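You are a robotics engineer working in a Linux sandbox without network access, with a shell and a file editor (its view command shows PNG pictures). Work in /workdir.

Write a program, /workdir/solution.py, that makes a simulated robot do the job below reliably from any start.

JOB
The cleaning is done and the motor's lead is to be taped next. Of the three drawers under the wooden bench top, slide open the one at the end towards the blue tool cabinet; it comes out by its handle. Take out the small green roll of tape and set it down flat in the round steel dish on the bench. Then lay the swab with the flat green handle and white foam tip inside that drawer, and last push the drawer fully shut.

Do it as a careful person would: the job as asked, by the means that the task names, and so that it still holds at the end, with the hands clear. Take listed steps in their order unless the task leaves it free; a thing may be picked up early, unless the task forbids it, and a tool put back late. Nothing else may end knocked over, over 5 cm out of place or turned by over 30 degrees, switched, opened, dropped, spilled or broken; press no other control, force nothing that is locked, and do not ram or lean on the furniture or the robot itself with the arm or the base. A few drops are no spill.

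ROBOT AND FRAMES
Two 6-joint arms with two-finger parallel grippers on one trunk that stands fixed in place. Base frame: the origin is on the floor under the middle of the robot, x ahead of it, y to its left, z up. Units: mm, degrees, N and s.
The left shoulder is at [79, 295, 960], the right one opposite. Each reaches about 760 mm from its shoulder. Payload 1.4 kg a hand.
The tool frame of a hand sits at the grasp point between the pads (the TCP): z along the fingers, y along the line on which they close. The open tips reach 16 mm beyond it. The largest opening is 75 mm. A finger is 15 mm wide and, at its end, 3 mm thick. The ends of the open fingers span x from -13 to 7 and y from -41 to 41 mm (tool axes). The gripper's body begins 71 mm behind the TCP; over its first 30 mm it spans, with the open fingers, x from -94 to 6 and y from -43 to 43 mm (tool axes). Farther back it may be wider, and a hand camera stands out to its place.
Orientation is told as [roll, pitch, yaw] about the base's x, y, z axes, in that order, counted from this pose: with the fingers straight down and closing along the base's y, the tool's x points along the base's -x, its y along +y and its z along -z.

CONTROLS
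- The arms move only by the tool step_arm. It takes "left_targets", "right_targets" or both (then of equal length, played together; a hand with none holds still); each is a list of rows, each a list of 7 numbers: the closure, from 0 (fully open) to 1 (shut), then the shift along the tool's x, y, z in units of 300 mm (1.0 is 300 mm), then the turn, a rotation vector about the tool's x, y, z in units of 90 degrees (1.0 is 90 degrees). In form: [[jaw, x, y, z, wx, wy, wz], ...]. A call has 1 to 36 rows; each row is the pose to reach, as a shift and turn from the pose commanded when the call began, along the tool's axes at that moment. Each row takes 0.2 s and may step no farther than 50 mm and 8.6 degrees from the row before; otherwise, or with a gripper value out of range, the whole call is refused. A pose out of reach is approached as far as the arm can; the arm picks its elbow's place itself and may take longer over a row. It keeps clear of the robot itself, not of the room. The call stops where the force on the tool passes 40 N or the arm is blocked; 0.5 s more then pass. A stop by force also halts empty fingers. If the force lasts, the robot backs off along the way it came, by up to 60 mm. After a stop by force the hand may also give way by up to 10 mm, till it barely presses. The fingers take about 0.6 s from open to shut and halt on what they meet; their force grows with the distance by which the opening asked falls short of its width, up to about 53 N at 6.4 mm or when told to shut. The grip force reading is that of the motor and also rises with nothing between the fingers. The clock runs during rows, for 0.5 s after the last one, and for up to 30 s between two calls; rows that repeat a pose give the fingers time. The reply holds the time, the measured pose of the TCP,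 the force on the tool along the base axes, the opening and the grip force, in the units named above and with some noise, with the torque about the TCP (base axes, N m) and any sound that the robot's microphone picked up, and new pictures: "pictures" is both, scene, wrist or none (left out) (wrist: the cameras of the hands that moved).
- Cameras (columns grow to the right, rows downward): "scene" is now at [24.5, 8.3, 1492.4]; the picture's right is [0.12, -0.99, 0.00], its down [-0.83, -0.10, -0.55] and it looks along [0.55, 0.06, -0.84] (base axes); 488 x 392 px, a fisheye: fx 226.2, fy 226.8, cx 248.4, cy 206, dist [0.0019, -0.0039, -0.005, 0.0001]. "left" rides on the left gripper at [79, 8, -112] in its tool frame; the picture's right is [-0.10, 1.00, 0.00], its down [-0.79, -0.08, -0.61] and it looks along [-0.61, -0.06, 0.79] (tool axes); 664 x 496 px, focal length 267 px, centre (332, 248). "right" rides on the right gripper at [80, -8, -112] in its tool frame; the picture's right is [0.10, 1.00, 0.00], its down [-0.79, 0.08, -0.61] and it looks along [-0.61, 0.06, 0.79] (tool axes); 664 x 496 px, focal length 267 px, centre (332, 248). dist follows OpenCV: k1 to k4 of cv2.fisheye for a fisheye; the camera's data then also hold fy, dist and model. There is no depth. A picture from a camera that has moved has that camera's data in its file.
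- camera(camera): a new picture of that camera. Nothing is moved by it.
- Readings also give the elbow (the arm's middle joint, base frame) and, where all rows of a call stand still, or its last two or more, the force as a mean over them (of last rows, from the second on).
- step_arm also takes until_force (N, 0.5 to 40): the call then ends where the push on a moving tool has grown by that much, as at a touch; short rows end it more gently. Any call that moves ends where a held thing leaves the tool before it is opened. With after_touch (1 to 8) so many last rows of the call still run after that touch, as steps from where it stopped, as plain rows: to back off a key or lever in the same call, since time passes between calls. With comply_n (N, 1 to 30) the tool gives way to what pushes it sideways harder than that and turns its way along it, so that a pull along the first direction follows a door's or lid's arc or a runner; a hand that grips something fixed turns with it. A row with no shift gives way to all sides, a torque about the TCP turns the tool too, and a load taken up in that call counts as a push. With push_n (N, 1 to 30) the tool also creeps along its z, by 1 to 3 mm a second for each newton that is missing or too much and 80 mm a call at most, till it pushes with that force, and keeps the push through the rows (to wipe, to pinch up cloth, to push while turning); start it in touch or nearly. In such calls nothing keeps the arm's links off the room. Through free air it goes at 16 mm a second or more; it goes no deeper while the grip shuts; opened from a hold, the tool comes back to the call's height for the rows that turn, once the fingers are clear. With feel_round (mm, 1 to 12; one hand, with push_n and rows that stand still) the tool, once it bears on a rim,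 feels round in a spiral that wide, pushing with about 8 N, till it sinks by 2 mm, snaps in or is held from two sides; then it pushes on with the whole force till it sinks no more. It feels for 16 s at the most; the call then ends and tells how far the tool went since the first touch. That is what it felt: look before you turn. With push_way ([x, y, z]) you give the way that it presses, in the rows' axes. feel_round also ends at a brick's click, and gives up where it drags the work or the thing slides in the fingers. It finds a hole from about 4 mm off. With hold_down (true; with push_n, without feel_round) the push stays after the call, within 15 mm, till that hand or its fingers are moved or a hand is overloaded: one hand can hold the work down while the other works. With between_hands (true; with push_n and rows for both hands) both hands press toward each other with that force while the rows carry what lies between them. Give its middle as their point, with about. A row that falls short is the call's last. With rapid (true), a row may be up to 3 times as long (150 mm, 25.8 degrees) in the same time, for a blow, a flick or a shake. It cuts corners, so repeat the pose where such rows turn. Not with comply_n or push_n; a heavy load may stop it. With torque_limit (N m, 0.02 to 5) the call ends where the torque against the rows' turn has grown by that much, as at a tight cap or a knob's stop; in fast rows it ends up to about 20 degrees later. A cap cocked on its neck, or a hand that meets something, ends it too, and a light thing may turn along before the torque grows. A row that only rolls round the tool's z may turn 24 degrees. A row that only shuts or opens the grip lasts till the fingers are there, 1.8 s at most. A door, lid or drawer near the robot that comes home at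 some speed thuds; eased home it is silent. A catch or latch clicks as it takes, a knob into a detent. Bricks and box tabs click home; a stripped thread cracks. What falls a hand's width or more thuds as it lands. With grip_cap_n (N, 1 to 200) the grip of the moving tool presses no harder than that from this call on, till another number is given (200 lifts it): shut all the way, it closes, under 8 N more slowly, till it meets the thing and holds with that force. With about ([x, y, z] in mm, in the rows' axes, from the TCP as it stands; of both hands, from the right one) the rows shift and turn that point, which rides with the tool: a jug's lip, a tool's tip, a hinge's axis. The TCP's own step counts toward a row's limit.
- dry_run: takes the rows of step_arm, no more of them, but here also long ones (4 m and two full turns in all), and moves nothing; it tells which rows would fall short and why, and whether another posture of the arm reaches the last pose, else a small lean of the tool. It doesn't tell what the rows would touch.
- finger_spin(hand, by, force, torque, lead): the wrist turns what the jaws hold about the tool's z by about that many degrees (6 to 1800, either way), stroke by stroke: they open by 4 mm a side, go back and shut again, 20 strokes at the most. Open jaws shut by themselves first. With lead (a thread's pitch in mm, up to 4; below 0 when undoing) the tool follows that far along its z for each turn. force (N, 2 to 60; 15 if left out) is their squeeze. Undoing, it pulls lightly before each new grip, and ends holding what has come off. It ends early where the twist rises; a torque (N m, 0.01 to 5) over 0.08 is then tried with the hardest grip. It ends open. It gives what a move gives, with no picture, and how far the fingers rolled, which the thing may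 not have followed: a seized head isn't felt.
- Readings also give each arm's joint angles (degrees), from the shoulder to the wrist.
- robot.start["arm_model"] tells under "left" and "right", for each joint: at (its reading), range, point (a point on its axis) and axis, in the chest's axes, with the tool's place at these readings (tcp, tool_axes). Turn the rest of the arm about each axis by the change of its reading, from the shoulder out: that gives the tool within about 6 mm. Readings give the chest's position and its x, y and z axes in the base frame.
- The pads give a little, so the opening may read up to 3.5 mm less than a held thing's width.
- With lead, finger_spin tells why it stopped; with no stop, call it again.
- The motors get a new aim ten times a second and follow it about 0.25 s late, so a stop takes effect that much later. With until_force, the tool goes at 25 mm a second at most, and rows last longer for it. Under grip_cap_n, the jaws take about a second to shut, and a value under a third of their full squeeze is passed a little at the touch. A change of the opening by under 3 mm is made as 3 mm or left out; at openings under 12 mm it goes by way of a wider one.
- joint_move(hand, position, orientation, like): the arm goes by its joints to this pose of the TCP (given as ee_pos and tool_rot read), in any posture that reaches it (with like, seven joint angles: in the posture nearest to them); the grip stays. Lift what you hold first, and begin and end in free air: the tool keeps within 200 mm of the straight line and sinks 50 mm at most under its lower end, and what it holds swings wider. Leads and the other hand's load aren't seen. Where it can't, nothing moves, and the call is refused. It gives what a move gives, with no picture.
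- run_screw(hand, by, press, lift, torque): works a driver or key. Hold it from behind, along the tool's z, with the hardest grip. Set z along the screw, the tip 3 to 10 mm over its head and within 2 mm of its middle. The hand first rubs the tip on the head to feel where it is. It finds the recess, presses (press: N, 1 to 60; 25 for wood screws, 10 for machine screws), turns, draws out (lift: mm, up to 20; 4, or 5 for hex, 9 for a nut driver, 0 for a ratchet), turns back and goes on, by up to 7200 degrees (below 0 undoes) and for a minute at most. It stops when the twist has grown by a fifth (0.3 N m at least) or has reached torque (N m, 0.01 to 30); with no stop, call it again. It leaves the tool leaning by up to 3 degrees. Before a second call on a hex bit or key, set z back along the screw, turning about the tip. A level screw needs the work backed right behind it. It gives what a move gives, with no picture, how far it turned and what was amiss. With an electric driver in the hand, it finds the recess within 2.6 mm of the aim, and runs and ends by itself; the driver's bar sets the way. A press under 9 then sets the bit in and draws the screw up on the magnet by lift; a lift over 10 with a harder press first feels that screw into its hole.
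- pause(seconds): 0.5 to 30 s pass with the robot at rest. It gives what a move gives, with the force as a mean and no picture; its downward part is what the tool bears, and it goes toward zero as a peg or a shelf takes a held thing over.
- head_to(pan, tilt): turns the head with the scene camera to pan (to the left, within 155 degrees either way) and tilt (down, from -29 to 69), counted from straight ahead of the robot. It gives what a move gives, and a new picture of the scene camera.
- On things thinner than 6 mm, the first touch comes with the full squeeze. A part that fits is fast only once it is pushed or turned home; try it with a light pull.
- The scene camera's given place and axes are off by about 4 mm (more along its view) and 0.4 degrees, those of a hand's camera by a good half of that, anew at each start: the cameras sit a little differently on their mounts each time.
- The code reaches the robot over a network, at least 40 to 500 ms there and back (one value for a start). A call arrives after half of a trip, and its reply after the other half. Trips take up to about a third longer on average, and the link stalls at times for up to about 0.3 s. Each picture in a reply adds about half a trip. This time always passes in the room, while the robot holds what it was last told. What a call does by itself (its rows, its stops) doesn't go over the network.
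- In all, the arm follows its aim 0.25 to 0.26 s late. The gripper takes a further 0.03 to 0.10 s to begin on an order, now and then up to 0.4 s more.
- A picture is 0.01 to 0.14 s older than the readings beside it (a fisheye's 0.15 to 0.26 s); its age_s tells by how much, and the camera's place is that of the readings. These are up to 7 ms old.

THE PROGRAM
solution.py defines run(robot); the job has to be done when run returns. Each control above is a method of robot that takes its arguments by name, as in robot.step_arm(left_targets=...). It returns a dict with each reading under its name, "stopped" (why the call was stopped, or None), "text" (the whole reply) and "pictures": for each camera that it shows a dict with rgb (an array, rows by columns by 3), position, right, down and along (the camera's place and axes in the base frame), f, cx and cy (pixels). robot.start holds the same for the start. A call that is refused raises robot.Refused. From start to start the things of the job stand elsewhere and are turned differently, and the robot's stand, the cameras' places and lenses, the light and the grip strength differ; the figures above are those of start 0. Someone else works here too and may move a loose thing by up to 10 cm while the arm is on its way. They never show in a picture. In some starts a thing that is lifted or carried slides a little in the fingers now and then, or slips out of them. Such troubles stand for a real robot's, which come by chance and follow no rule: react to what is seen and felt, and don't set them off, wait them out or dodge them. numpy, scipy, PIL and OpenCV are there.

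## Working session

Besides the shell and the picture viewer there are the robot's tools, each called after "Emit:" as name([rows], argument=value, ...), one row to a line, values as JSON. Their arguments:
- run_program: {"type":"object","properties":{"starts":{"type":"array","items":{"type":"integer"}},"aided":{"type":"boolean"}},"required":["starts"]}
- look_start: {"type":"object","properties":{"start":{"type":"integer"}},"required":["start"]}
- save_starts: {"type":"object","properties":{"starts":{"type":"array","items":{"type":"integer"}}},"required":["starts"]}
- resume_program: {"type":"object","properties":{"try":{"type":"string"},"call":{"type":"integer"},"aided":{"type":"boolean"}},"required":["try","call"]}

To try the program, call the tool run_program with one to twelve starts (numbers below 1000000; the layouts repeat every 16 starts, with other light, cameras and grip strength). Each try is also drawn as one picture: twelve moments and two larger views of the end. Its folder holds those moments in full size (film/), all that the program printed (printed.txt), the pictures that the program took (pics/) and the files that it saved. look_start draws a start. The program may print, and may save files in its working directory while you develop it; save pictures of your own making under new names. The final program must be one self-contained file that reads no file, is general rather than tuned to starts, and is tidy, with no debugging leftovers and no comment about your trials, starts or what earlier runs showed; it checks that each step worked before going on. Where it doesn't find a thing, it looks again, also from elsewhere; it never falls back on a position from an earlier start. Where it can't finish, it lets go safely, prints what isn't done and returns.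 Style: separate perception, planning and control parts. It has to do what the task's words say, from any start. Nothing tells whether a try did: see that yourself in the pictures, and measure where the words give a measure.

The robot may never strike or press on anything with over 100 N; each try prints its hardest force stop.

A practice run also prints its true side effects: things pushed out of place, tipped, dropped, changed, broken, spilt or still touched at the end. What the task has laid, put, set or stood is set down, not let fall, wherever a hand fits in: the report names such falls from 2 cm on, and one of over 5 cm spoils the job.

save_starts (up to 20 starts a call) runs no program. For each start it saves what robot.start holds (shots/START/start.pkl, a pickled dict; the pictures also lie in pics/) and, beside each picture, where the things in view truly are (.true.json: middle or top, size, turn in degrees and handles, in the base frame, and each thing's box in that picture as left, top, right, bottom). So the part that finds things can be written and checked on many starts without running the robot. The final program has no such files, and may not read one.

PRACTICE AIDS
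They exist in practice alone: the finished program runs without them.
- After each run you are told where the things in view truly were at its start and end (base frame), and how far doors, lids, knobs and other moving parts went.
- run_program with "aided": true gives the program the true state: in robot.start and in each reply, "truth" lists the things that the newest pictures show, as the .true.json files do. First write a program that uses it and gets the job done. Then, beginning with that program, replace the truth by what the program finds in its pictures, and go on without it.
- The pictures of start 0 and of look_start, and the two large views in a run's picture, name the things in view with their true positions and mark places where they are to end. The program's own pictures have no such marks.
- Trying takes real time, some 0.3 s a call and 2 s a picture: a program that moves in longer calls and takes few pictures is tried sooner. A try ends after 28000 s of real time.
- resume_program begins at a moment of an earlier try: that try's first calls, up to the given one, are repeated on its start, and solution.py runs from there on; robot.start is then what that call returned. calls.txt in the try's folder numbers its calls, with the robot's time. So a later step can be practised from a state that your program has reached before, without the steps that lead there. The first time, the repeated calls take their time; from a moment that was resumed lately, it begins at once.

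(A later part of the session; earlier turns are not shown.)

```bash
cd /workdir && sed -n 305,325p src/30_plan.py; cat src/50_control.py
```

```text
# ======================================================================================
# Planning: taking things and setting them down
# ======================================================================================
# The tool comes straight down on a place, with its fingers closing on a level line. A
# thing keeps its angle to the tool, so it is set down at about the tilt it was taken at.

TILTS = np.arange(-30.0, 66.0, 5.0)
HEADINGS = np.arange(0.0, 360.0, 15.0)
STRAIGHT_RISE, HOVERS = 35.0, (70.0, 90.0, 110.0, 130.0)
RELEASE_GAP = 7.0      # by which the fingers part to let go
REST_COST = 12.0


@dataclass(frozen=True)
class Station:
    """Where an arm takes a thing or sets it down, and the shifts to its first and last look before."""
    side: str
    tool: Pose
    tilt: float


# ======================================================================================
# Control
# ======================================================================================
# The joints are soft and stick: each comes to rest short of its command, by an amount
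# that depends on which way it was turning. Commands therefore lead the aim.

LEAD_FORWARD = np.array([0.3, 0.55, 0.45, 0.4, 0.25, 0.3])
LEAD_BACKWARD = np.array([0.3, 0.9, 1.0, 0.4, 0.25, 0.3])
LEAD_AGAINST_SAG = np.array([0.0, -0.9, -1.0, 0.0, 0.0, 0.0])
GRIP_FORCE = 30.0
MOST_ROWS = 36


class Arm:
    """One arm: turns poses into rows and keeps track of what it was told and where it is."""

    def __init__(self, robot, side):
        self.robot, self.side = robot, side
        self.reply = robot.start
        self.command = self.pose
        self.command_is_known = False
        self.opening_asked = FULL_OPENING
        self.way_out = []       # poses through which it leaves the tight place it is in

    def reading(self, name):
        return self.reply[f"{self.side}_{name}"]

    @property
    def pose(self):
        angles = Rotation.from_euler("xyz", self.reading("tool_rot"), degrees=True)
        return Pose(np.array(self.reading("ee_pos")), angles.as_matrix() @ FINGERS_DOWN)

    @property
    def posture(self):
        return posture_for(self.side, self.pose)

    @property
    def opening(self):
        return self.reading("opening")

    @property
    def is_loaded(self):
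        return self.opening_asked == 0 and self.opening > 4.0

    def grips(self, width):
        return self.is_loaded and width - 6.0 < self.opening < width + 4.0

    def is_pressing(self, way):
        return bool(np.dot(self.reading("wrist_force"), way) < -9.0)

    def rows(self, poses):
        closure = float(np.clip(1 - self.opening_asked / FULL_OPENING, 0, 1))
        back = self.command.axes.T
        return [[closure, *map(float, back @ (pose.position - self.command.position) / 300.0),
                 *map(float, rotation_vector(back @ pose.axes) / 90.0)] for pose in poses]

    def send(self, poses, **options):
        """One call through these poses; tells whether it was stopped on the way."""
        self.reply = self.robot.step_arm(**{f"{self.side}_targets": self.rows(poses)},
                                         pictures="none", **options)
        if "out of reach" in self.reply["text"]:
            self.command_is_known = False
            if self.pose.gap(poses[-1])[0] > 25.0:
                self.command = self.pose
                raise Setback(f"the {self.side} arm does not reach")
        if "left the tool" in (self.reply["stopped"] or ""):
            self.opening_asked = max(self.opening, 20.0)
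        self.command = self.pose if self.reply["stopped"] else poses[-1]
        return bool(self.reply["stopped"])

    def follow(self, poses):
        """Goes through poses, a row each, in as few calls as may be."""
        while poses:
            count = min(MOST_ROWS, len(poses))
            while count > 1 and max(self.command.gap(pose)[1] for pose in poses[:count]) > 150:
                count -= 1
            if self.send(poses[:count]):
                nearly_there = self.pose.gap(poses[count - 1])[0] < 20.0
                if not (nearly_there and "blocked" in self.reply["stopped"]):
                    raise Setback(f"the {self.side} arm was stopped on its way")
            poses = poses[count:]

    def line_to(self, goal, step):
        distance, angle = self.command.gap(goal)
        count = int(max(distance / step, angle / 6.0)) + 1
        return [Pose(*pair) for pair in zip(*self.command.towards(goal, np.arange(1, count + 1) / count))]

    def slide(self, goal, step=20.0):
        self.follow(self.line_to(goal, step))

    def press(self, goal, force, step=3.0):
        """Goes slowly towards a goal, as far as it reaches, until it meets with that much more force."""
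        def is_reached(pose):
            posture = posture_for(self.side, pose)
            return np.abs(posture - bounded(posture)).max() < 1.0

        poses = list(takewhile(is_reached, self.line_to(goal, step)))[:MOST_ROWS]
        if poses:
            self.send(poses, until_force=force)

    def travel(self, path, step=36.0):
        """Follows a path of postures, rather above than below it, starting and ending gently."""
        path = np.vstack([posture_for(self.side, self.command), bounded(path[1:] + LEAD_AGAINST_SAG)])
        _, positions, axes = arm_frames(self.side, path)
        shifts = np.linalg.norm(np.diff(positions, axis=0), axis=1) / step
        turns = np.linalg.norm(rotation_vector(np.swapaxes(axes[:-1], 1, 2) @ axes[1:]), axis=1)
        swings = np.abs(np.diff(path, axis=0)).max(1)
        progress = np.append(0, np.cumsum(np.max([shifts, turns / 7.5, swings / 9.0], 0) + 1e-9))
        paces = np.ones(int(progress[-1]) + 3)
        paces[[0, -1]] = 0.4
        marks = np.cumsum(paces) / paces.sum() * progress[-1]
        rows = np.stack([np.interp(marks, progress, joint) for joint in path.T], 1)
        _, positions, axes = arm_frames(self.side, rows)
        self.follow([Pose(*pair) for pair in zip(positions, axes)])

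    def settle_command(self):
        """In free air, tells the arm a pose outright, so that its command is known again."""
        if not self.command_is_known:
            pose, self.command_is_known = self.pose, True
            with suppress(self.robot.Refused):
                self.reply = self.robot.joint_move(
                    hand=self.side, position=self.reading("ee_pos"),
                    orientation=self.reading("tool_rot"), like=self.reading("joint angles"))
                self.command = pose

    def lead(self, goal):
        """The command that brings each joint to where it is at the goal."""
        aim, now = posture_for(self.side, goal), self.posture
        commanded = posture_for(self.side, self.command)
        sense = np.sign(aim - now)
        least = np.where(sense > 0, LEAD_FORWARD, LEAD_BACKWARD)
        push = sense * np.clip(sense * (commanded - now), least, 2.5 * least)
        return pose_at(self.side, bounded(np.where(np.abs(aim - now) > 0.08, aim + push, commanded)))

    def reach(self, goal, within=1.5, height_within=4.0, step=15.0):
        """Goes straight to a pose nearby and corrects until the arm reads it."""
        for _ in range(4):
            miss = goal.position - self.pose.position
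            if np.hypot(*miss[:2]) < within and abs(miss[2]) < height_within and self.pose.gap(goal)[1] < 2.5:
                return
            self.slide(self.lead(goal), step)

    def creep(self, goal, way, beyond, step=7.0):
        """Goes along a way to a goal, and a little beyond, until the hand is held up.

        Returns how far before the goal that was, or None if it met nothing."""
        def short():
            return (goal.position - self.pose.position) @ way

        stalls = 0
        while stalls < 2:
            before = short()
            if before < -beyond:
                return None
            advance = max(step, before - 12.0) + 0.6 * step * stalls
            if self.send(self.line_to(self.lead(goal.shifted((advance - before) * way)), 10.0)):
                break
            stalls = stalls + 1 + self.is_pressing(way) if before - short() < 0.25 * step else 0
        return short()

    def ease_off(self):
        """Takes the press off what the hand bears on."""
        self.slide(self.pose)

    def set_opening(self, opening):
        self.opening_asked = opening
        self.send([self.command] * 3, grip_cap_n=GRIP_FORCE)

    def back_out(self):
        while self.way_out:
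            self.slide(self.lead(self.way_out.pop()), 15.0)
```

```bash
cd /workdir && cat src/60_job.py
```

```text
# ======================================================================================
# The job
# ======================================================================================

AJAR, SHUT_GAP = 40.0, 2.5


def parked(side, azimuth=130.0):
    return tucked(azimuth if side == "left" else -azimuth)


@dataclass(frozen=True)
class Grip:
    """A thing in a hand: its pose in the tool frame, and where and how it was taken."""
    thing: Thing
    hold: Pose
    station: Station
    shift: np.ndarray
    skew: np.ndarray

    @property
    def balls(self):
        return np.c_[self.hold.place(self.thing.balls[:, :3]), self.thing.balls[:, 3]]


class Job:
    def __init__(self, robot):
        self.robot = robot
        self.arms = {side: Arm(robot, side) for side in SIDES}
        self.cast = np.zeros(3)
        self.bench = None
        self.opened = 0.0
        self.clutter = ()           # that of the bench top comes first, then that of the drawer
        self.decoys = []            # places of what looked like the tape while the drawer was shut
        self.dish = None
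        self.mishaps = ()
        self.grip = None
        self.tried = []             # places at which a thing was sought in vain
        self.lost_at = []           # where the hand was when a thing slipped out of it
        self.lies_badly = False     # a close look showed the tape in the dish, but not flat
        self.home_push = 15.0       # grows with each try to shut the drawer
        self.shut_sight = None      # the stroke of the hand that saw the drawer shut, and what it saw

    # ---------------------------------------------------------------- moving about

    @property
    def world(self):
        return World({side: arm.posture for side, arm in self.arms.items()}, self.bench, self.opened,
                     self.clutter, self.dish, self.mishaps)

    def go(self, arm, posture):
        load = self.grip.balls if self.grip and arm.is_loaded else None
        opening = max(arm.opening, arm.opening_asked)
        for margin in (32.0, 16.0):
            path = Router(self.world, arm.side, opening, load, margin).route(arm.posture, posture)
            if path is not None:
                return arm.travel(path)
        raise Setback(f"the {arm.side} arm has no clear way")

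    def park(self, azimuth=130.0):
        for arm in self.arms.values():
            arm.back_out()
        for side, arm in self.arms.items():
            if np.abs(arm.posture - parked(side, azimuth)).max() > 6.0:
                self.go(arm, parked(side, azimuth))
            arm.settle_command()

    def insist(self, step, tries):
        """Repeats a step until it tells that its aim is met."""
        reason = "the step does not come to an end"
        for _ in range(tries):
            try:
                if step():
                    return
            except (Setback, self.robot.Refused) as setback:
                reason = str(setback)
        raise Setback(reason)

    def withdraw(self):
        """Sets down what a hand still holds and draws the arms in, as far as that can be done."""
        with suppress(Setback, self.robot.Refused):
            if self.holder():
                self.put_back(self.holder())
        with suppress(Setback, self.robot.Refused):
            if self.holder():
                self.lower_and_release(self.holder(), self.holder().pose.shifted(-150.0 * UP), 150.0)
        with suppress(Setback, self.robot.Refused):
            self.park()

    # ---------------------------------------------------------------- looking

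    def head_picture(self, pan, tilt):
        return self.robot.head_to(pan=float(pan), tilt=float(tilt))["pictures"]["scene"]

    def head_view(self, picture):
        return scene_view(picture, self.cast, self.world.postures)

    def hand_picture(self, arm):
        return self.robot.camera(camera=arm.side)["pictures"][arm.side]

    def hand_view(self, arm):
        return hand_view(self.hand_picture(arm), arm.pose, arm.opening)

    def survey(self):
        """Finds the bench, and at which of its ends the blue cabinet stands."""
        views = []
        for azimuth, pans in ((130.0, (0, 75, -75)), (60.0, (150, -150)), (95.0, (-40, 40, 115, -115))):
            self.park(azimuth)
            pictures = [self.head_picture(pan, 45) for pan in pans]
            self.cast = self.cast if views else colour_cast(pictures)
            views += [self.head_view(picture) for picture in pictures]
            bench = find_bench(views)
            cabinet = bench and find_cabinet(views, bench)
            if cabinet is not None:
                self.bench = sharpen_bench(views, bench_towards(bench, cabinet))
                self.clutter = (bench_clutter(views, self.bench),)
                self.decoys = [pose.position for pose in find_likenesses(TAPE, views, self.bench, strictness=0.6)]
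                dbg("DECOYS", self.decoys)
                return True
        raise Setback("the bench or the blue cabinet is not to be seen")

    def vantage_views(self):
        """Views of the work place: from the head, with the arms here and there, then from the hands."""
        pan = heading_of(self.bench.to_base([-50.0 * self.bench.end, 60.0, 0.0]))
        for azimuth, aside in ((130.0, 0.0), (130.0, 35.0), (130.0, -35.0), (90.0, 0.0)):
            self.park(azimuth)
            yield self.head_view(self.head_picture(pan + aside, 55))
        places = self.bench.to_base([[0.0, 130.0 - self.opened, DRAWER_FLOOR], [0.0, 200.0, BENCH_TOP],
                                     [-250.0 * self.bench.end, 200.0, BENCH_TOP]])
        for place in [*self.lost_at, *places]:
            self.park()
            lookout = plan_lookout(self.world, place)
            if lookout:
                arm = self.arms[lookout[0]]
                self.go(arm, lookout[1])
                yield self.hand_view(arm).hide_horizon()

    def locate(self, thing):
        """Finds a thing and the dish anew, with all that lies around them."""
        def tries_at(pose):
            return sum(radial_distance(pose.position, place) < 30.0 for place in self.tried)

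        views, found, dish = [], [], None
        for view in self.vantage_views():
            views.append(view)
            dish = dish or find_dish([view], self.bench)
            self.dish = dish.position if dish else self.dish
            found += find_thing(thing, view, self.bench, self.opened, self.decoys if thing is TAPE else [self.dish])
            if min(map(tries_at, found), default=2) < 2 and (dish or thing is not TAPE):
                break
        if not found or self.dish is None:
            raise Setback(f"the {'dish' if found else thing.name} is not to be seen")
        pose = min(found, key=tries_at)
        patches = (bench_clutter(views, self.bench).without([self.dish], DISH_RADIUS + 36.0),
                   *drawer_clutter(views, self.bench, self.opened))
        self.clutter = tuple(patch.without(pose.place(thing.balls[:, :3]), 26.0) for patch in patches)
        return pose

    def is_in_place(self, thing, pose):
        if thing is TAPE:
            return radial_distance(pose.position, self.dish) < TAPE_RADIUS and not self.lies_badly
        return pose.position[2] < DRAWER_RIM

    # ---------------------------------------------------------------- the drawer

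    def sight_handle(self, stroke):
        """Brings a hand before the handle; tells by how much that lies off for this hand."""
        arm = self.arms[stroke.side]
        look = stroke.pose(self.bench, self.opened).backed(look_distance(self.opened))
        self.park()
        arm.opening_asked = FULL_OPENING
        self.go(arm, posture_for(arm.side, look))
        arm.reach(look, within=4.0, height_within=8.0)
        handle = Pose(self.bench.handle(self.opened), self.bench.axes)
        seen = sight(self.hand_view(arm), arm.pose, front_outline, Sighting(handle), spin=1.0)
        if seen is None:
            raise Setback("the drawer's handle is not where it should be")
        dbg("HANDLE", (seen.pose.position - handle.position) @ self.bench.axes, rotation_vector(seen.skew))
        return seen.pose.position - handle.position

    def grip_handle(self, stroke):
        arm, shift = self.arms[stroke.side], self.sight_handle(stroke)
        self.shut_sight = self.shut_sight or (stroke, shift)
        aim = stroke.pose(self.bench, self.opened).shifted(shift)
        arm.opening_asked = HANDLE_OPENING
        arm.reach(aim.backed(HANDLE_BACK_OFF), within=2.5)
        arm.way_out = [aim.backed(HANDLE_BACK_OFF)]
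        arm.reach(aim.backed(20.0), within=4.0)
        for force in (16.0, 20.0, 24.0):
            if (aim.position - arm.pose.position) @ aim.axes[:, 2] > 1.0:
                arm.press(arm.lead(aim.backed(-3.0)), force)
        arm.set_opening(0.0)
        return arm

    def slide_drawer(self, stroke, goal):
        """Takes the drawer by its handle to so far out, or home, and lets go of it.

        An arm that would be stretched at home leaves the last of the way to another grip."""
        self.mishaps += (stroke.shut,)
        arm, inward = self.grip_handle(stroke), self.bench.inward
        home = arm.pose.shifted(self.opened * inward)
        try:
            self.drag(arm, home.shifted(-(goal or min(self.opened, AJAR)) * inward))
            if not goal and (self.opened < 2 * AJAR or room_at(arm.side, home) > 8.0):
                self.ease_home(arm)
        finally:
            self.opened = max((home.position - arm.pose.position) @ inward, 0.0)
            arm.ease_off()
            arm.set_opening(HANDLE_OPENING)
            arm.way_out = [arm.pose.backed(HANDLE_BACK_OFF).shifted(4.0 * UP)]

    def drag(self, arm, goal):
        for _ in range(5):
            if not arm.grips(2 * HANDLE_RADIUS):
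                raise Setback("the fingers do not hold the drawer's handle")
            left = (goal.position - arm.pose.position) @ self.bench.inward
            if abs(left) < 12.0:
                return
            arm.slide(arm.lead(goal.shifted((np.clip(left, -110, 110) - left) * self.bench.inward)), 15.0)
        if abs(left) > 50.0:
            raise Setback("the drawer sticks")

    def ease_home(self, arm):
        """Presses on slowly until the drawer gives way no further."""
        inward = self.bench.inward
        for more in (0.0, 3.0, 6.0, 6.0, 6.0):
            before = arm.pose
            arm.press(arm.command.shifted(50.0 * inward), self.home_push + more, 1.4)
            if more and (arm.pose.position - before.position) @ inward < 1.0:
                break
        self.home_push = min(self.home_push + 5.0, 26.0)

    def open_drawer(self):
        stroke = plan_opening(self.world)
        self.slide_drawer(stroke, stroke.travel)
        self.mishaps = self.mishaps[:-1]
        return True

    def shut_drawer(self):
        """Pushes the drawer in; tells whether it is shut, as seen from where it was first seen shut."""
        self.park()
        self.clutter = self.clutter[:1]
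        self.slide_drawer(plan_stroke(self.world, [self.opened]), 0.0)
        if self.opened > 25.0:
            raise Setback("the drawer is still ajar")
        self.opened = 0.0
        stroke, shift = self.shut_sight
        self.opened = max((shift - self.sight_handle(stroke)) @ self.bench.inward, 0.0)
        dbg("SHUT", self.opened)
        if self.opened > SHUT_GAP:
            raise Setback("the drawer is still ajar")
        return True

    # ---------------------------------------------------------------- the loose things

    def holder(self):
        """The arm that holds a thing, or None."""
        arm = self.grip and self.arms[self.grip.station.side]
        return arm if arm and arm.is_loaded else None

    def check_hold(self):
        if not self.holder():
            raise Setback(f"the {self.grip.thing.name} slipped out of the fingers")

    def bring(self, thing):
        """Moves a thing one leg towards its place; tells whether it is seen to lie there."""
        if not self.holder():
            if self.grip:
                self.lost_at = [np.append(self.arms[self.grip.station.side].pose.position[:2], BENCH_TOP)]
            self.grip = None
            pose = self.locate(thing)
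            dbg("LOCATED", thing.name, pose.position, heading_of(pose.axes[:, 0]), self.dish)
            if self.is_in_place(thing, pose):
                return True
            self.tried.append(pose.position)
            self.park()
            self.take(thing, pose, Itinerary(self.world, thing).taking(pose))
        arm = self.holder()
        arm.back_out()
        try:
            station = Itinerary(self.world, thing).setting(arm.side, self.grip.station.tilt)
        except Setback:
            self.mishaps += (self.grip.station.tool,)
            self.put_back(arm)
            raise
        dbg("PUT", station)
        if station.is_goal and thing is TAPE:
            return self.set_in_dish(arm, station)
        self.set_down(arm, station)
        return False

    def sight_thing(self, arm, thing, expected, doubt):
        view = self.hand_view(arm)
        for lean in (0.0, 14.0):
            seen = sight(view, arm.pose, thing.outline, expected, doubt, thing.spin, lean)
            if seen and seen.pose.position[2] > expected.pose.position[2] - 22.0:
                dbg("SEEN", thing.name, seen.pose.position, heading_of(seen.pose.axes[:, 0]), rotation_vector(seen.skew))
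                return seen
        raise Setback(f"the {thing.name} is not where it was")

    def take(self, thing, pose, station):
        """Sights a thing from above, comes down on it and grips it."""
        dbg("TAKE", station)
        arm = self.arms[station.side]
        arm.opening_asked = thing.opening
        self.go(arm, posture_for(arm.side, station.tool.shifted(station.hover)))
        self.mishaps += (station.tool,)
        seen = self.sight_thing(arm, thing, Sighting(pose), 1.0)
        aim, self.tried = taking_pose(station, pose, seen), []
        if radial_distance(aim.position, station.tool.position) > 10.0:
            arm.reach(aim.shifted(station.hover), within=6.0, height_within=15.0)
        arm.way_out = [aim.shifted(station.hover)]
        for _ in range(4):
            arm.reach(aim.shifted(station.peek), within=2.0, height_within=6.0)
            seen = self.sight_thing(arm, thing, seen, 0.6)
            aim = taking_pose(station, pose, seen)
            if radial_distance(aim.position + station.peek, arm.pose.position) < 5.0:
                break
        above = aim.shifted(thing.headroom * UP)
        arm.reach(above, within=5.0, height_within=10.0)
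        arm.way_out = [aim.shifted(station.hover), above]
        short = arm.creep(aim, -UP, beyond=10.0)
        offset = seen.as_seen_from(arm.pose).relative_to(arm.pose).position
        dbg("OFFSET", short, offset)
        if abs(offset[1]) > (thing.opening - thing.width) / 2 + 3.0 or (short or 0.0) > thing.rest + 3.0:
            raise Setback(f"the fingers came down beside the {thing.name}")
        if arm.is_pressing(-UP):
            arm.ease_off()
        arm.set_opening(0.0)
        if not arm.grips(thing.width):
            arm.set_opening(thing.opening)
            raise Setback(f"the fingers missed the {thing.name}")
        lying = turn("z", heading_of(station.tool.axes[:, 1]) - 90.0)
        hold = Pose(offset * [1, 0, 1], station.tool.axes.T @ lying)
        self.grip = Grip(thing, hold, station, seen.pose.position - pose.position, seen.skew)
        self.mishaps, self.lost_at, self.lies_badly = self.mishaps[:-1], [], False

    def carry(self, arm, pose):
        self.check_hold()
        self.go(arm, posture_for(arm.side, within_reach(arm.side, pose, 25.0)))
        self.check_hold()
        arm.way_out = [arm.pose]

    def put_back(self, arm):
        arm.back_out()
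        self.set_down(arm, self.grip.station)

    def set_down(self, arm, station):
        """Sets the held thing down; near where it was taken, the hand is read as much amiss as there."""
        grip = self.grip
        near = np.linalg.norm(station.place - grip.station.place) < 200.0
        shift, skew = (grip.shift, grip.skew) if near else (np.zeros(3), np.eye(3))
        aim = setting_pose(station, grip.thing, grip.hold, shift, skew, 15.0)
        self.carry(arm, aim.shifted(station.hover))
        self.mishaps += (station.tool,)
        arm.reach(within_reach(arm.side, aim.shifted(STRAIGHT_RISE * UP), 10.0), within=4.0, height_within=8.0)
        arm.way_out.append(arm.pose)
        self.lower_and_release(arm, aim, 30.0)
        self.mishaps = self.mishaps[:-1]

    def lower_and_release(self, arm, aim, doubt):
        """Lowers the held thing until it is borne, which has to be about at the aim, and lets go."""
        self.check_hold()
        short = arm.creep(aim, -UP, beyond=doubt + 10.0)
        dbg("LOWERED", short)
        if short is None or short > doubt:
            raise Setback(f"the {self.grip.thing.name} did not come to rest at its place")
        arm.ease_off()
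        arm.set_opening(self.grip.thing.width + RELEASE_GAP + 4.0)
        self.grip = None
        arm.back_out()

    def sight_dish(self, arm, expected):
        """The dish, or None; the same picture tells how the tape now sits in the hand."""
        picture, tool = self.hand_picture(arm), arm.pose
        hold = sight_held(hand_view(picture, tool, arm.opening), tool, tape_outline, self.grip.hold)
        self.grip = replace(self.grip, hold=hold or self.grip.hold)
        load = self.grip.hold.place(TAPE_SOLID)
        seen = search_dish(hand_view(picture, tool, arm.opening, load), tool, expected)
        dbg("DISH", hold and (hold.position, rotation_vector(tool.axes @ hold.axes)), seen and (seen.pose.position, rotation_vector(seen.skew)))
        return seen

    def follow_dish(self, arm, seen):
        """Takes up where the dish has been moved to."""
        dish = seen and seen.pose
        for parks in (False, True):
            if parks and not dish:
                self.park()
            dish = dish or find_dish([self.head_view(self.head_picture(heading_of(self.dish), 50))], self.bench)
        if dish is None:
            raise Setback("the dish is not where it was")
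        self.dish = np.append(dish.position[:2], BENCH_TOP)

    def set_in_dish(self, arm, station):
        """Sets the tape down in the dish, unless that has moved; tells whether it is seen to lie there."""
        seen = Sighting(Pose(self.dish, np.eye(3)))
        slack = 12.0 - radial_distance(station.place, self.dish)

        def aim():
            return setting_pose(station, TAPE, self.grip.hold, seen.pose.position - self.dish, seen.skew, slack)

        self.carry(arm, aim().shifted(station.hover))
        self.mishaps += (station.tool,)
        for look in range(5):
            seen = self.sight_dish(arm, seen)
            if seen is None or radial_distance(seen.pose.position, self.dish) > 40.0:
                arm.back_out()
                self.follow_dish(arm, seen)
                return False
            above = above_dish(station, aim())
            if look and radial_distance(above.position, arm.pose.position) < 6.0:
                break
            arm.reach(above, within=2.5, height_within=6.0)
        arm.way_out = [within_reach(arm.side, aim().shifted(station.hover), 25.0), arm.pose]
        self.lower_and_release(arm, aim(), 14.0)
        verdict = tape_in_dish(self.hand_view(arm), arm.pose, seen)
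        self.lies_badly = verdict is False
        return bool(verdict)


def run(robot):
    job = Job(robot)
    steps = [("find the drawer", job.survey, 2),
             ("open the drawer", job.open_drawer, 4),
             ("set the tape in the dish", lambda: job.bring(TAPE), 12),
             ("lay the swab in the drawer", lambda: job.bring(SWAB), 12),
             ("shut the drawer", job.shut_drawer, 6)]
    try:
        while steps:
            job.insist(*steps[0][1:])
            steps.pop(0)
        outcome = "Done: the tape is in the dish, and the swab is in the shut drawer."
    except Setback as setback:
        outcome = f"Gave up because {setback}. Not done: {'; '.join(step[0] for step in steps)}."
    job.withdraw()
    print(outcome)
```

```bash
cd /workdir && sed -n 1,360p src/20_perception.py
```

```text
# ======================================================================================
# Perception: pictures
# ======================================================================================
# Colours are kept as logarithms, so that shade and exposure change only the first of them.

LIGHT, WARMTH, GREEN = range(3)


def ramp(values, low, high):
    return np.clip((values - low) / (high - low), 0, 1)


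def soft(values, scale):
    return values / (np.abs(values) + scale)


def log_colours(rgb):
    red, green, blue = np.moveaxis(np.log(cv2.GaussianBlur(np.float32(rgb), (0, 0), 0.7) + 8), -1, 0)
    return np.dstack([(red + green + blue) / 3, red - blue, green - (red + blue) / 2])


def colour_cast(pictures):
    """The tint of the grey walls and floor, which fill most of the pictures."""
    lit = [log_colours(picture["rgb"])[(picture["rgb"].min(-1) > 40) & (picture["rgb"].max(-1) < 235)]
           for picture in pictures]
    return np.median(np.concatenate(lit), 0) * [0, 1, 1]


class View:
    """A picture with its camera. Colours are NaN where the room is not seen."""

    def __init__(self, picture, cast=0.0):
        self.position = np.array(picture["position"], float)
        axes = np.array([picture["right"], picture["down"], picture["along"]], float).T
        self.axes = Rotation.from_matrix(axes).as_matrix()
        self.focal = np.array([picture["f"], picture.get("fy", picture["f"])])
        self.centre = np.array([picture["cx"], picture["cy"]])
        self.distortion = picture["dist"] if picture.get("model") == "fisheye" else None
        self.colours = np.float32(log_colours(picture["rgb"]) - cast)
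        if self.distortion is not None:
            rows, columns = np.indices(self.colours.shape[:2])
            self.colours[np.hypot(columns - self.centre[0], rows - self.centre[1])
                         > 0.48 * self.colours.shape[1]] = np.nan

    def stretch(self, angle):
        return 1 + sum(k * angle**(2 * i + 2) for i, k in enumerate(self.distortion))

    def project(self, points):
        local = (points - self.position) @ self.axes
        if self.distortion is None:
            return local[..., :2] / np.maximum(local[..., 2:], 1.0) * self.focal + self.centre
        aside = np.maximum(np.linalg.norm(local[..., :2], axis=-1, keepdims=True), 1e-9)
        angle = np.arctan2(aside, local[..., 2:])
        return local[..., :2] / aside * angle * self.stretch(angle) * self.focal + self.centre

    def ray(self, pixel):
        offset = (np.asarray(pixel, float) - self.centre) / self.focal
        if self.distortion is None:
            return self.axes @ unit([*offset, 1.0])
        bent = max(np.linalg.norm(offset), 1e-9)
        angle = bent / self.stretch(bent)
        return self.axes @ [*(offset / bent * np.sin(angle)), np.cos(angle)]

    def sample(self, pixels):
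        flat = np.float32(pixels).reshape(-1, 2)
        padded = np.vstack([flat, np.zeros((-len(flat) % 1024, 2), np.float32)]).reshape(-1, 1024, 2)
        colours = cv2.remap(self.colours, padded, None, cv2.INTER_LINEAR, borderValue=(np.nan,) * 3)
        return colours.reshape(-1, 3)[:len(flat)].reshape(pixels.shape[:-1] + (3,))

    def hide(self, bodies, margin=3):
        """Blanks what lies behind convex bodies, each given by points in space."""
        mask = np.zeros(self.colours.shape[:2], np.uint8)
        for points in bodies:
            pixels = np.clip(self.project(points), -5000, 5000)
            cv2.fillConvexPoly(mask, cv2.convexHull(np.int32(np.round(pixels))), 1)
        self.colours[ndimage.binary_dilation(mask, iterations=margin)] = np.nan
        return self

    def hide_horizon(self):
        """Blanks what a hand's camera sees at too flat an angle to tell its place."""
        pixels = np.dstack(np.indices(self.colours.shape[:2])[::-1])
        rays = unit(np.dstack([(pixels - self.centre) / self.focal, np.ones(pixels.shape[:2])]))
        self.colours[rays @ self.axes[2] > -0.55] = np.nan
        return self


def box_corners(low, high):
    return np.array(list(product(*zip(low, high))), float)


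def circle(radius, height=0.0, count=48):
    return radius * direction(np.arange(count) * 360.0 / count) + height * UP


def bevelled_bar(start, end, width, height, bevel):
    low, high = np.array([start, -width / 2, -height / 2]), np.array([end, width / 2, height / 2])
    return np.vstack([box_corners(low + cut, high - cut) for cut in bevel * (1 - np.eye(3))])


TAPE_SOLID = np.vstack([circle(TAPE_RADIUS, sign * TAPE_HEIGHT / 2) for sign in (-1, 1)])
SWAB_HANDLE_SOLID = bevelled_bar(-SWAB_HALF, SWAB_NECK, SWAB_WIDTH, SWAB_HEIGHT, 1.8)
SWAB_FOAM_SOLID = bevelled_bar(SWAB_NECK, SWAB_HALF, FOAM_WIDTH, FOAM_HEIGHT, 2.5) + UP


def scene_view(picture, cast, postures):
    """A view of the head's camera, without the robot's own parts."""
    view = View(picture, cast)
    bodies = [box_corners((x, y, 850.0), (x + 80.0, y + 85.0, PLATE[1][2]))
              for x in (-80.0, 0.0, 80.0) for y in np.arange(-425.0, 425.0, 85.0)]
    for side in SIDES:
        for centre, radius in zip(*body_balls(side, postures[side])):
            bodies.append(centre + circle(1.2 * radius + 6.0, count=10) @ view.axes.T)
    return view.hide(bodies, margin=2)


def hand_view(picture, pose, opening, load=None):
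    """A view of a hand's camera, without the gripper and what it holds."""
    fingers = finger_balls(opening)
    parts = [fingers[sign * fingers[:, 1] > 0, :3] for sign in (-1, 1)]
    parts += [box_corners((-94, -75, -150), (6, 75, -58))] + ([] if load is None else [load])
    return View(picture).hide([pose.place(part) for part in parts], margin=7)


class TopView:
    """A level rectangle of the bench frame as seen from above, pieced together from views."""

    def __init__(self, views, bench, us, vs, height, step=3.0):
        self.bench, self.step = bench, step
        self.u, self.v = np.meshgrid(np.arange(*us, step), np.arange(*vs, step))
        self.points = bench.to_base(np.dstack([self.u, self.v, np.full(self.u.shape, height)]))
        self.colours = np.full(self.points.shape, np.nan, np.float32)
        best = np.full(self.u.shape, -np.inf)
        for view in views:
            colours = view.sample(view.project(self.points))
            facing = unit(self.points - view.position) @ view.axes[:, 2]
            better = np.isfinite(colours[..., 0]) & (facing > best)
            self.colours[better], best[better] = colours[better], facing[better]
        self.light, self.warmth, self.green = np.moveaxis(self.colours, -1, 0)
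        self.seen = np.isfinite(self.light)

    def cropped(self, box):
        part = copy(self)
        for name in ("u", "v", "points", "colours", "light", "warmth", "green", "seen"):
            setattr(part, name, getattr(self, name)[box])
        return part

    def look_up(self, image, points):
        """The values of an image like this view at points, and how far outside of it these lie."""
        cells = (self.bench.to_bench(points)[..., 1::-1] - [self.v[0, 0], self.u[0, 0]]) / self.step
        within = np.clip(np.round(cells), 0, np.array(image.shape) - 1).astype(int)
        return image[within[..., 0], within[..., 1]], self.step * np.linalg.norm(cells - within, axis=-1)

    def mean_under(self, evidence, shape, extent, least_seen=0.55):
        """Mean of the evidence under a shape laid at each place; NaN where it is mostly unseen."""
        offsets = np.arange(-int(extent / self.step), int(extent / self.step) + 1) * self.step
        kernel = np.float32(shape(*np.meshgrid(offsets, offsets)))
        total, share = (cv2.filter2D(np.float32(image), -1, kernel / kernel.sum(),
                                     borderType=cv2.BORDER_CONSTANT)
                        for image in (np.nan_to_num(evidence), self.seen))
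        return np.where(share > least_seen, total / np.maximum(share, 0.01), np.nan)

    def peak(self, score):
        """The best score and its place, as the middle of the plateau around it."""
        score = np.nan_to_num(score, nan=-1.0)
        index = np.unravel_index(score.argmax(), score.shape)
        near = radial_distance(self.points, self.points[index]) < 20.0
        weights = np.maximum(score - score[index] + 0.06, 0) * near
        return score[index], np.average(self.points.reshape(-1, 3), 0, weights.ravel())


def annulus(inner, outer):
    return lambda u, v: (np.hypot(u, v) >= inner) & (np.hypot(u, v) <= outer)


def sector(inner, outer, angle):
    return lambda u, v: annulus(inner, outer)(u, v) & (np.abs(wrap(np.degrees(np.arctan2(v, u)) - angle)) < 45)


def strip(start, end, inner, outer, angle):
    """Both sides of a line through the origin, between distances along it and from it."""
    def shape(u, v):
        along, aside, _ = np.moveaxis(np.dstack([u, v, u]) @ turn("z", angle), -1, 0)
        return (along >= start) & (along <= end) & (np.abs(aside) >= inner) & (np.abs(aside) <= outer)
    return shape


# ======================================================================================
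# Perception: the bench and the cabinet, from the head's camera
# ======================================================================================

def woodenness(top):
    return (ramp(top.warmth, 0.08, 0.2) * ramp(top.warmth, 0.8, 0.6)
            * ramp(top.light, *(np.nanmedian(top.light) - [0.9, 0.5])))


def lit_wood(top):
    return np.exp(top.light) * ramp(top.warmth, 0.0, 0.35)


def find_bench(views):
    """The bench as if the job's drawer were the right one, or None."""
    step, rim = 12.0, 60.0
    top = TopView(views, Bench(np.zeros(3), 90.0), (-1800, 1812), (-1800, 1812), BENCH_TOP, step)
    evidence = np.float32(np.nan_to_num(woodenness(top) - 0.4))
    middle = (len(evidence) // 2,) * 2
    best = (-np.inf, None)
    for heading in range(0, 360, 2):
        upright = cv2.warpAffine(evidence, cv2.getRotationMatrix2D(middle, heading - 90, 1.0),
                                 evidence.shape)
        inner, outer = (cv2.boxFilter(upright, -1, (int((BENCH_LENGTH + grow) / step) | 1,
                                                    int((BENCH_DEPTH + grow) / step) | 1),
                                      normalize=False) for grow in (0, 2 * rim))
        score = np.where(top.v > BENCH_DEPTH / 2, inner - 1.5 * (outer - inner), -np.inf)
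        index = np.unravel_index(score.argmax(), score.shape)
        if score[index] > best[0]:
            origin = [top.u[index] + DRAWER_PITCH, top.v[index] - BENCH_DEPTH / 2 - BENCH_EDGE, 0.0]
            best = score[index], Bench(turn("z", heading - 90) @ origin, float(heading))
    if best[0] * step**2 < 0.2 * BENCH_LENGTH * BENCH_DEPTH:
        return None
    return best[1]


def find_cabinet(views, bench):
    """Roughly where the largest blue piece of furniture stands, or None."""
    left, right = bench.span
    best = (1500, None)
    for view in views:
        warmth, green = view.colours[..., WARMTH], view.colours[..., GREEN]
        blue = ndimage.binary_opening((warmth < -0.55) & (green > -0.03))
        solid = ndimage.binary_opening(ndimage.binary_closing(blue, iterations=4), iterations=7)
        labels, count = ndimage.label(solid)
        for label in range(1, count + 1):
            pixels = np.argwhere(labels == label)[:, ::-1]
            ray = view.ray(pixels.mean(0))
            place = view.position + ray * (view.position[2] - 500.0) / max(-ray[2], 0.25)
            u, v, _ = bench.to_bench(place)
            if len(pixels) > best[0] and not (left < u < right and -100 < v < BENCH_DEPTH):
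                best = len(pixels), place
    return best[1]


def bench_towards(bench, place):
    """The bench told by the drawer at the end towards a place."""
    if bench.to_bench(place)[0] > np.mean(bench.span):
        return bench
    return Bench(bench.to_base([-2 * DRAWER_PITCH, 0, 0]), bench.heading, -1)


def sharpen_bench(views, bench):
    """Sets the bench frame by the top's front edge and by its end next to the drawer."""
    left, right = bench.span
    top = TopView(views, bench, (left + 60, right - 30), (BENCH_EDGE - 60, BENCH_EDGE + 60),
                  BENCH_TOP, 2.0)
    rise = np.nan_to_num(ndimage.gaussian_filter(lit_wood(top), (1.5, 5), order=(1, 0)))
    rise = np.maximum(rise, 0) / (rise.max(0) + 0.2)
    slopes, offsets = np.meshgrid(np.arange(-0.07, 0.07, 0.002), np.arange(-40.0, 40.0, 1.0))
    us = top.u[0, ::5]
    rows = (60.0 + offsets[..., None] + slopes[..., None] * us) / top.step
    columns = np.broadcast_to(np.arange(len(us)) * 5.0, rows.shape)
    best = ndimage.map_coordinates(rise, [rows, columns], order=1).sum(-1).argmax()
    bench = replace(bench, origin=bench.to_base([0, offsets.flat[best], 0]),
                    heading=bench.heading + np.degrees(np.arctan(slopes.flat[best])))
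    end = bench.span[bench.end > 0]
    top = TopView(views, bench, (end - 70, end + 70), (BENCH_EDGE + 20, 380), BENCH_TOP, 2.0)
    profile = np.ma.median(np.ma.masked_invalid(lit_wood(top)), 0).filled(np.nan)
    fall = np.nan_to_num(-bench.end * ndimage.gaussian_filter1d(profile, 2.0, order=1))
    shift = top.u[0, fall.argmax()] - end if fall.max() > 1.0 else 0.0
    return replace(bench, origin=bench.to_base([shift, 0, 0]))


# ======================================================================================
# Perception: the things and the clutter, from the head's camera
# ======================================================================================
# A thing's pose has its origin in the middle of where it is gripped. The swab's x points
# to its foam tip. The dish's origin is under its middle.

def bench_top_view(views, bench, height):
    return TopView(views, bench, bench.span, (BENCH_EDGE, BENCH_CLEAR_DEPTH + 120), BENCH_TOP + height)


def drawer_top_view(views, bench, opened, height):
    """The drawer's floor, as far as it is pulled out from under the bench top."""
    front = DRAWER_FRONT + DRAWER_PANEL - opened
    return TopView(views, bench, (-DRAWER_INNER_HALF, DRAWER_INNER_HALF),
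                   (front, max(BENCH_EDGE + 40, front + 30)), DRAWER_FLOOR + height)


def find_dish(views, bench):
    top = bench_top_view(views, bench, DISH_HEIGHT)
    grey = ramp(top.warmth, 0.27, 0.1) * ramp(top.warmth, -0.6, -0.35)
    dull = ramp(top.green, 0.25, 0.12)
    score = (top.mean_under(np.maximum(grey * dull, 0.5 * (1 - dull)), annulus(33, DISH_RADIUS - 3), 80)
             - top.mean_under(1 - ramp(top.warmth, 0.1, 0.27), annulus(62, 78), 80, 0.35))
    merit, place = top.peak(score)
    return Pose(place - DISH_HEIGHT * UP, np.eye(3)) if merit > 0.45 else None


def green_share(top, full):
    """How green each place is, from 0 to 1; yellow does not count."""
    return ramp(top.green, 0.08, full) * ramp(top.warmth, 0.75, 0.5)


def green_patches(top):
    """Small top views around each green patch."""
    labels, _ = ndimage.label(ndimage.binary_opening(green_share(top, 0.22) > 0.5))
    margin = int(60 / top.step)
    return [top.cropped(tuple(slice(max(side.start - margin, 0), side.stop + margin) for side in box))
            for box in ndimage.find_objects(labels)]


def tape_match(top):
    green = green_share(top, 0.25)
    sides = [top.mean_under(green, sector(17, TAPE_RADIUS, angle), 50, 0.3) for angle in range(0, 360, 60)]
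    score = (0.5 * np.min(sides, 0) + 0.5 * np.mean(sides, 0)
             - 0.8 * top.mean_under(green, annulus(42, 50), 50, 0.2)
             - 0.2 * top.mean_under(green, annulus(0, 9), 50))
    merit, place = top.peak(score)
    return merit, Pose(place, np.eye(3))


def swab_match(top):
    green = green_share(top, 0.35)
    around = np.nan_to_num(top.mean_under(top.light, annulus(22, 36), 36, 0.2), nan=9.0)
    white = ramp(top.light - around, 0.0, 0.3) * ramp(top.warmth, 0.3, 0.15) * (1 - green)
    marks = np.linspace(-SWAB_HALF, SWAB_NECK, 4)
    best = (-np.inf, None)
    for angle in range(0, 360, 5):
        def under(evidence, *sizes):
            return top.mean_under(evidence, strip(*sizes, angle), 80, 0.3)
        thirds = [under(green, start, end, 0, 4.5) for start, end in zip(marks, marks[1:])]
        score = (0.5 * np.min(thirds, 0) + 0.5 * np.mean(thirds, 0)
                 - 1.5 * under(green, -SWAB_HALF, SWAB_NECK, 16, 24)
                 + 0.4 * np.nan_to_num(under(white, SWAB_NECK + 3, SWAB_HALF - 3, 0, 7)))
        if np.nan_to_num(score, nan=-1.0).max() > best[0]:
            merit, place = top.peak(score)
            best = merit, Pose(place, top.bench.axes @ turn("z", angle))
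    return best


def find_likenesses(thing, views, bench, opened=0.0, strictness=1.0):
    """Poses of all that looks like a thing, on the bench top or in the drawer; the best comes first."""
    tops = [bench_top_view(views, bench, thing.seen_at)]
    tops += [drawer_top_view(views, bench, opened, thing.seen_at)] if opened else []
    matches = [thing.match(patch) for top in tops for patch in green_patches(top)]
    return [pose.shifted((thing.rest - thing.seen_at) * UP)
            for merit, pose in sorted(matches, key=lambda match: -match[0])
            if merit > strictness * thing.least_match]


def find_thing(thing, view, bench, opened, decoys):
    """Likely poses of the tape or the swab; decoys are places of what only looks like it."""
    return [pose for pose in find_likenesses(thing, [view], bench, opened)
            if all(np.linalg.norm(pose.position - decoy) > 58.0 for decoy in decoys)]


@dataclass(frozen=True)
class Clutter:
    """Things on a level surface: the distance to them at each place, and their height."""
```

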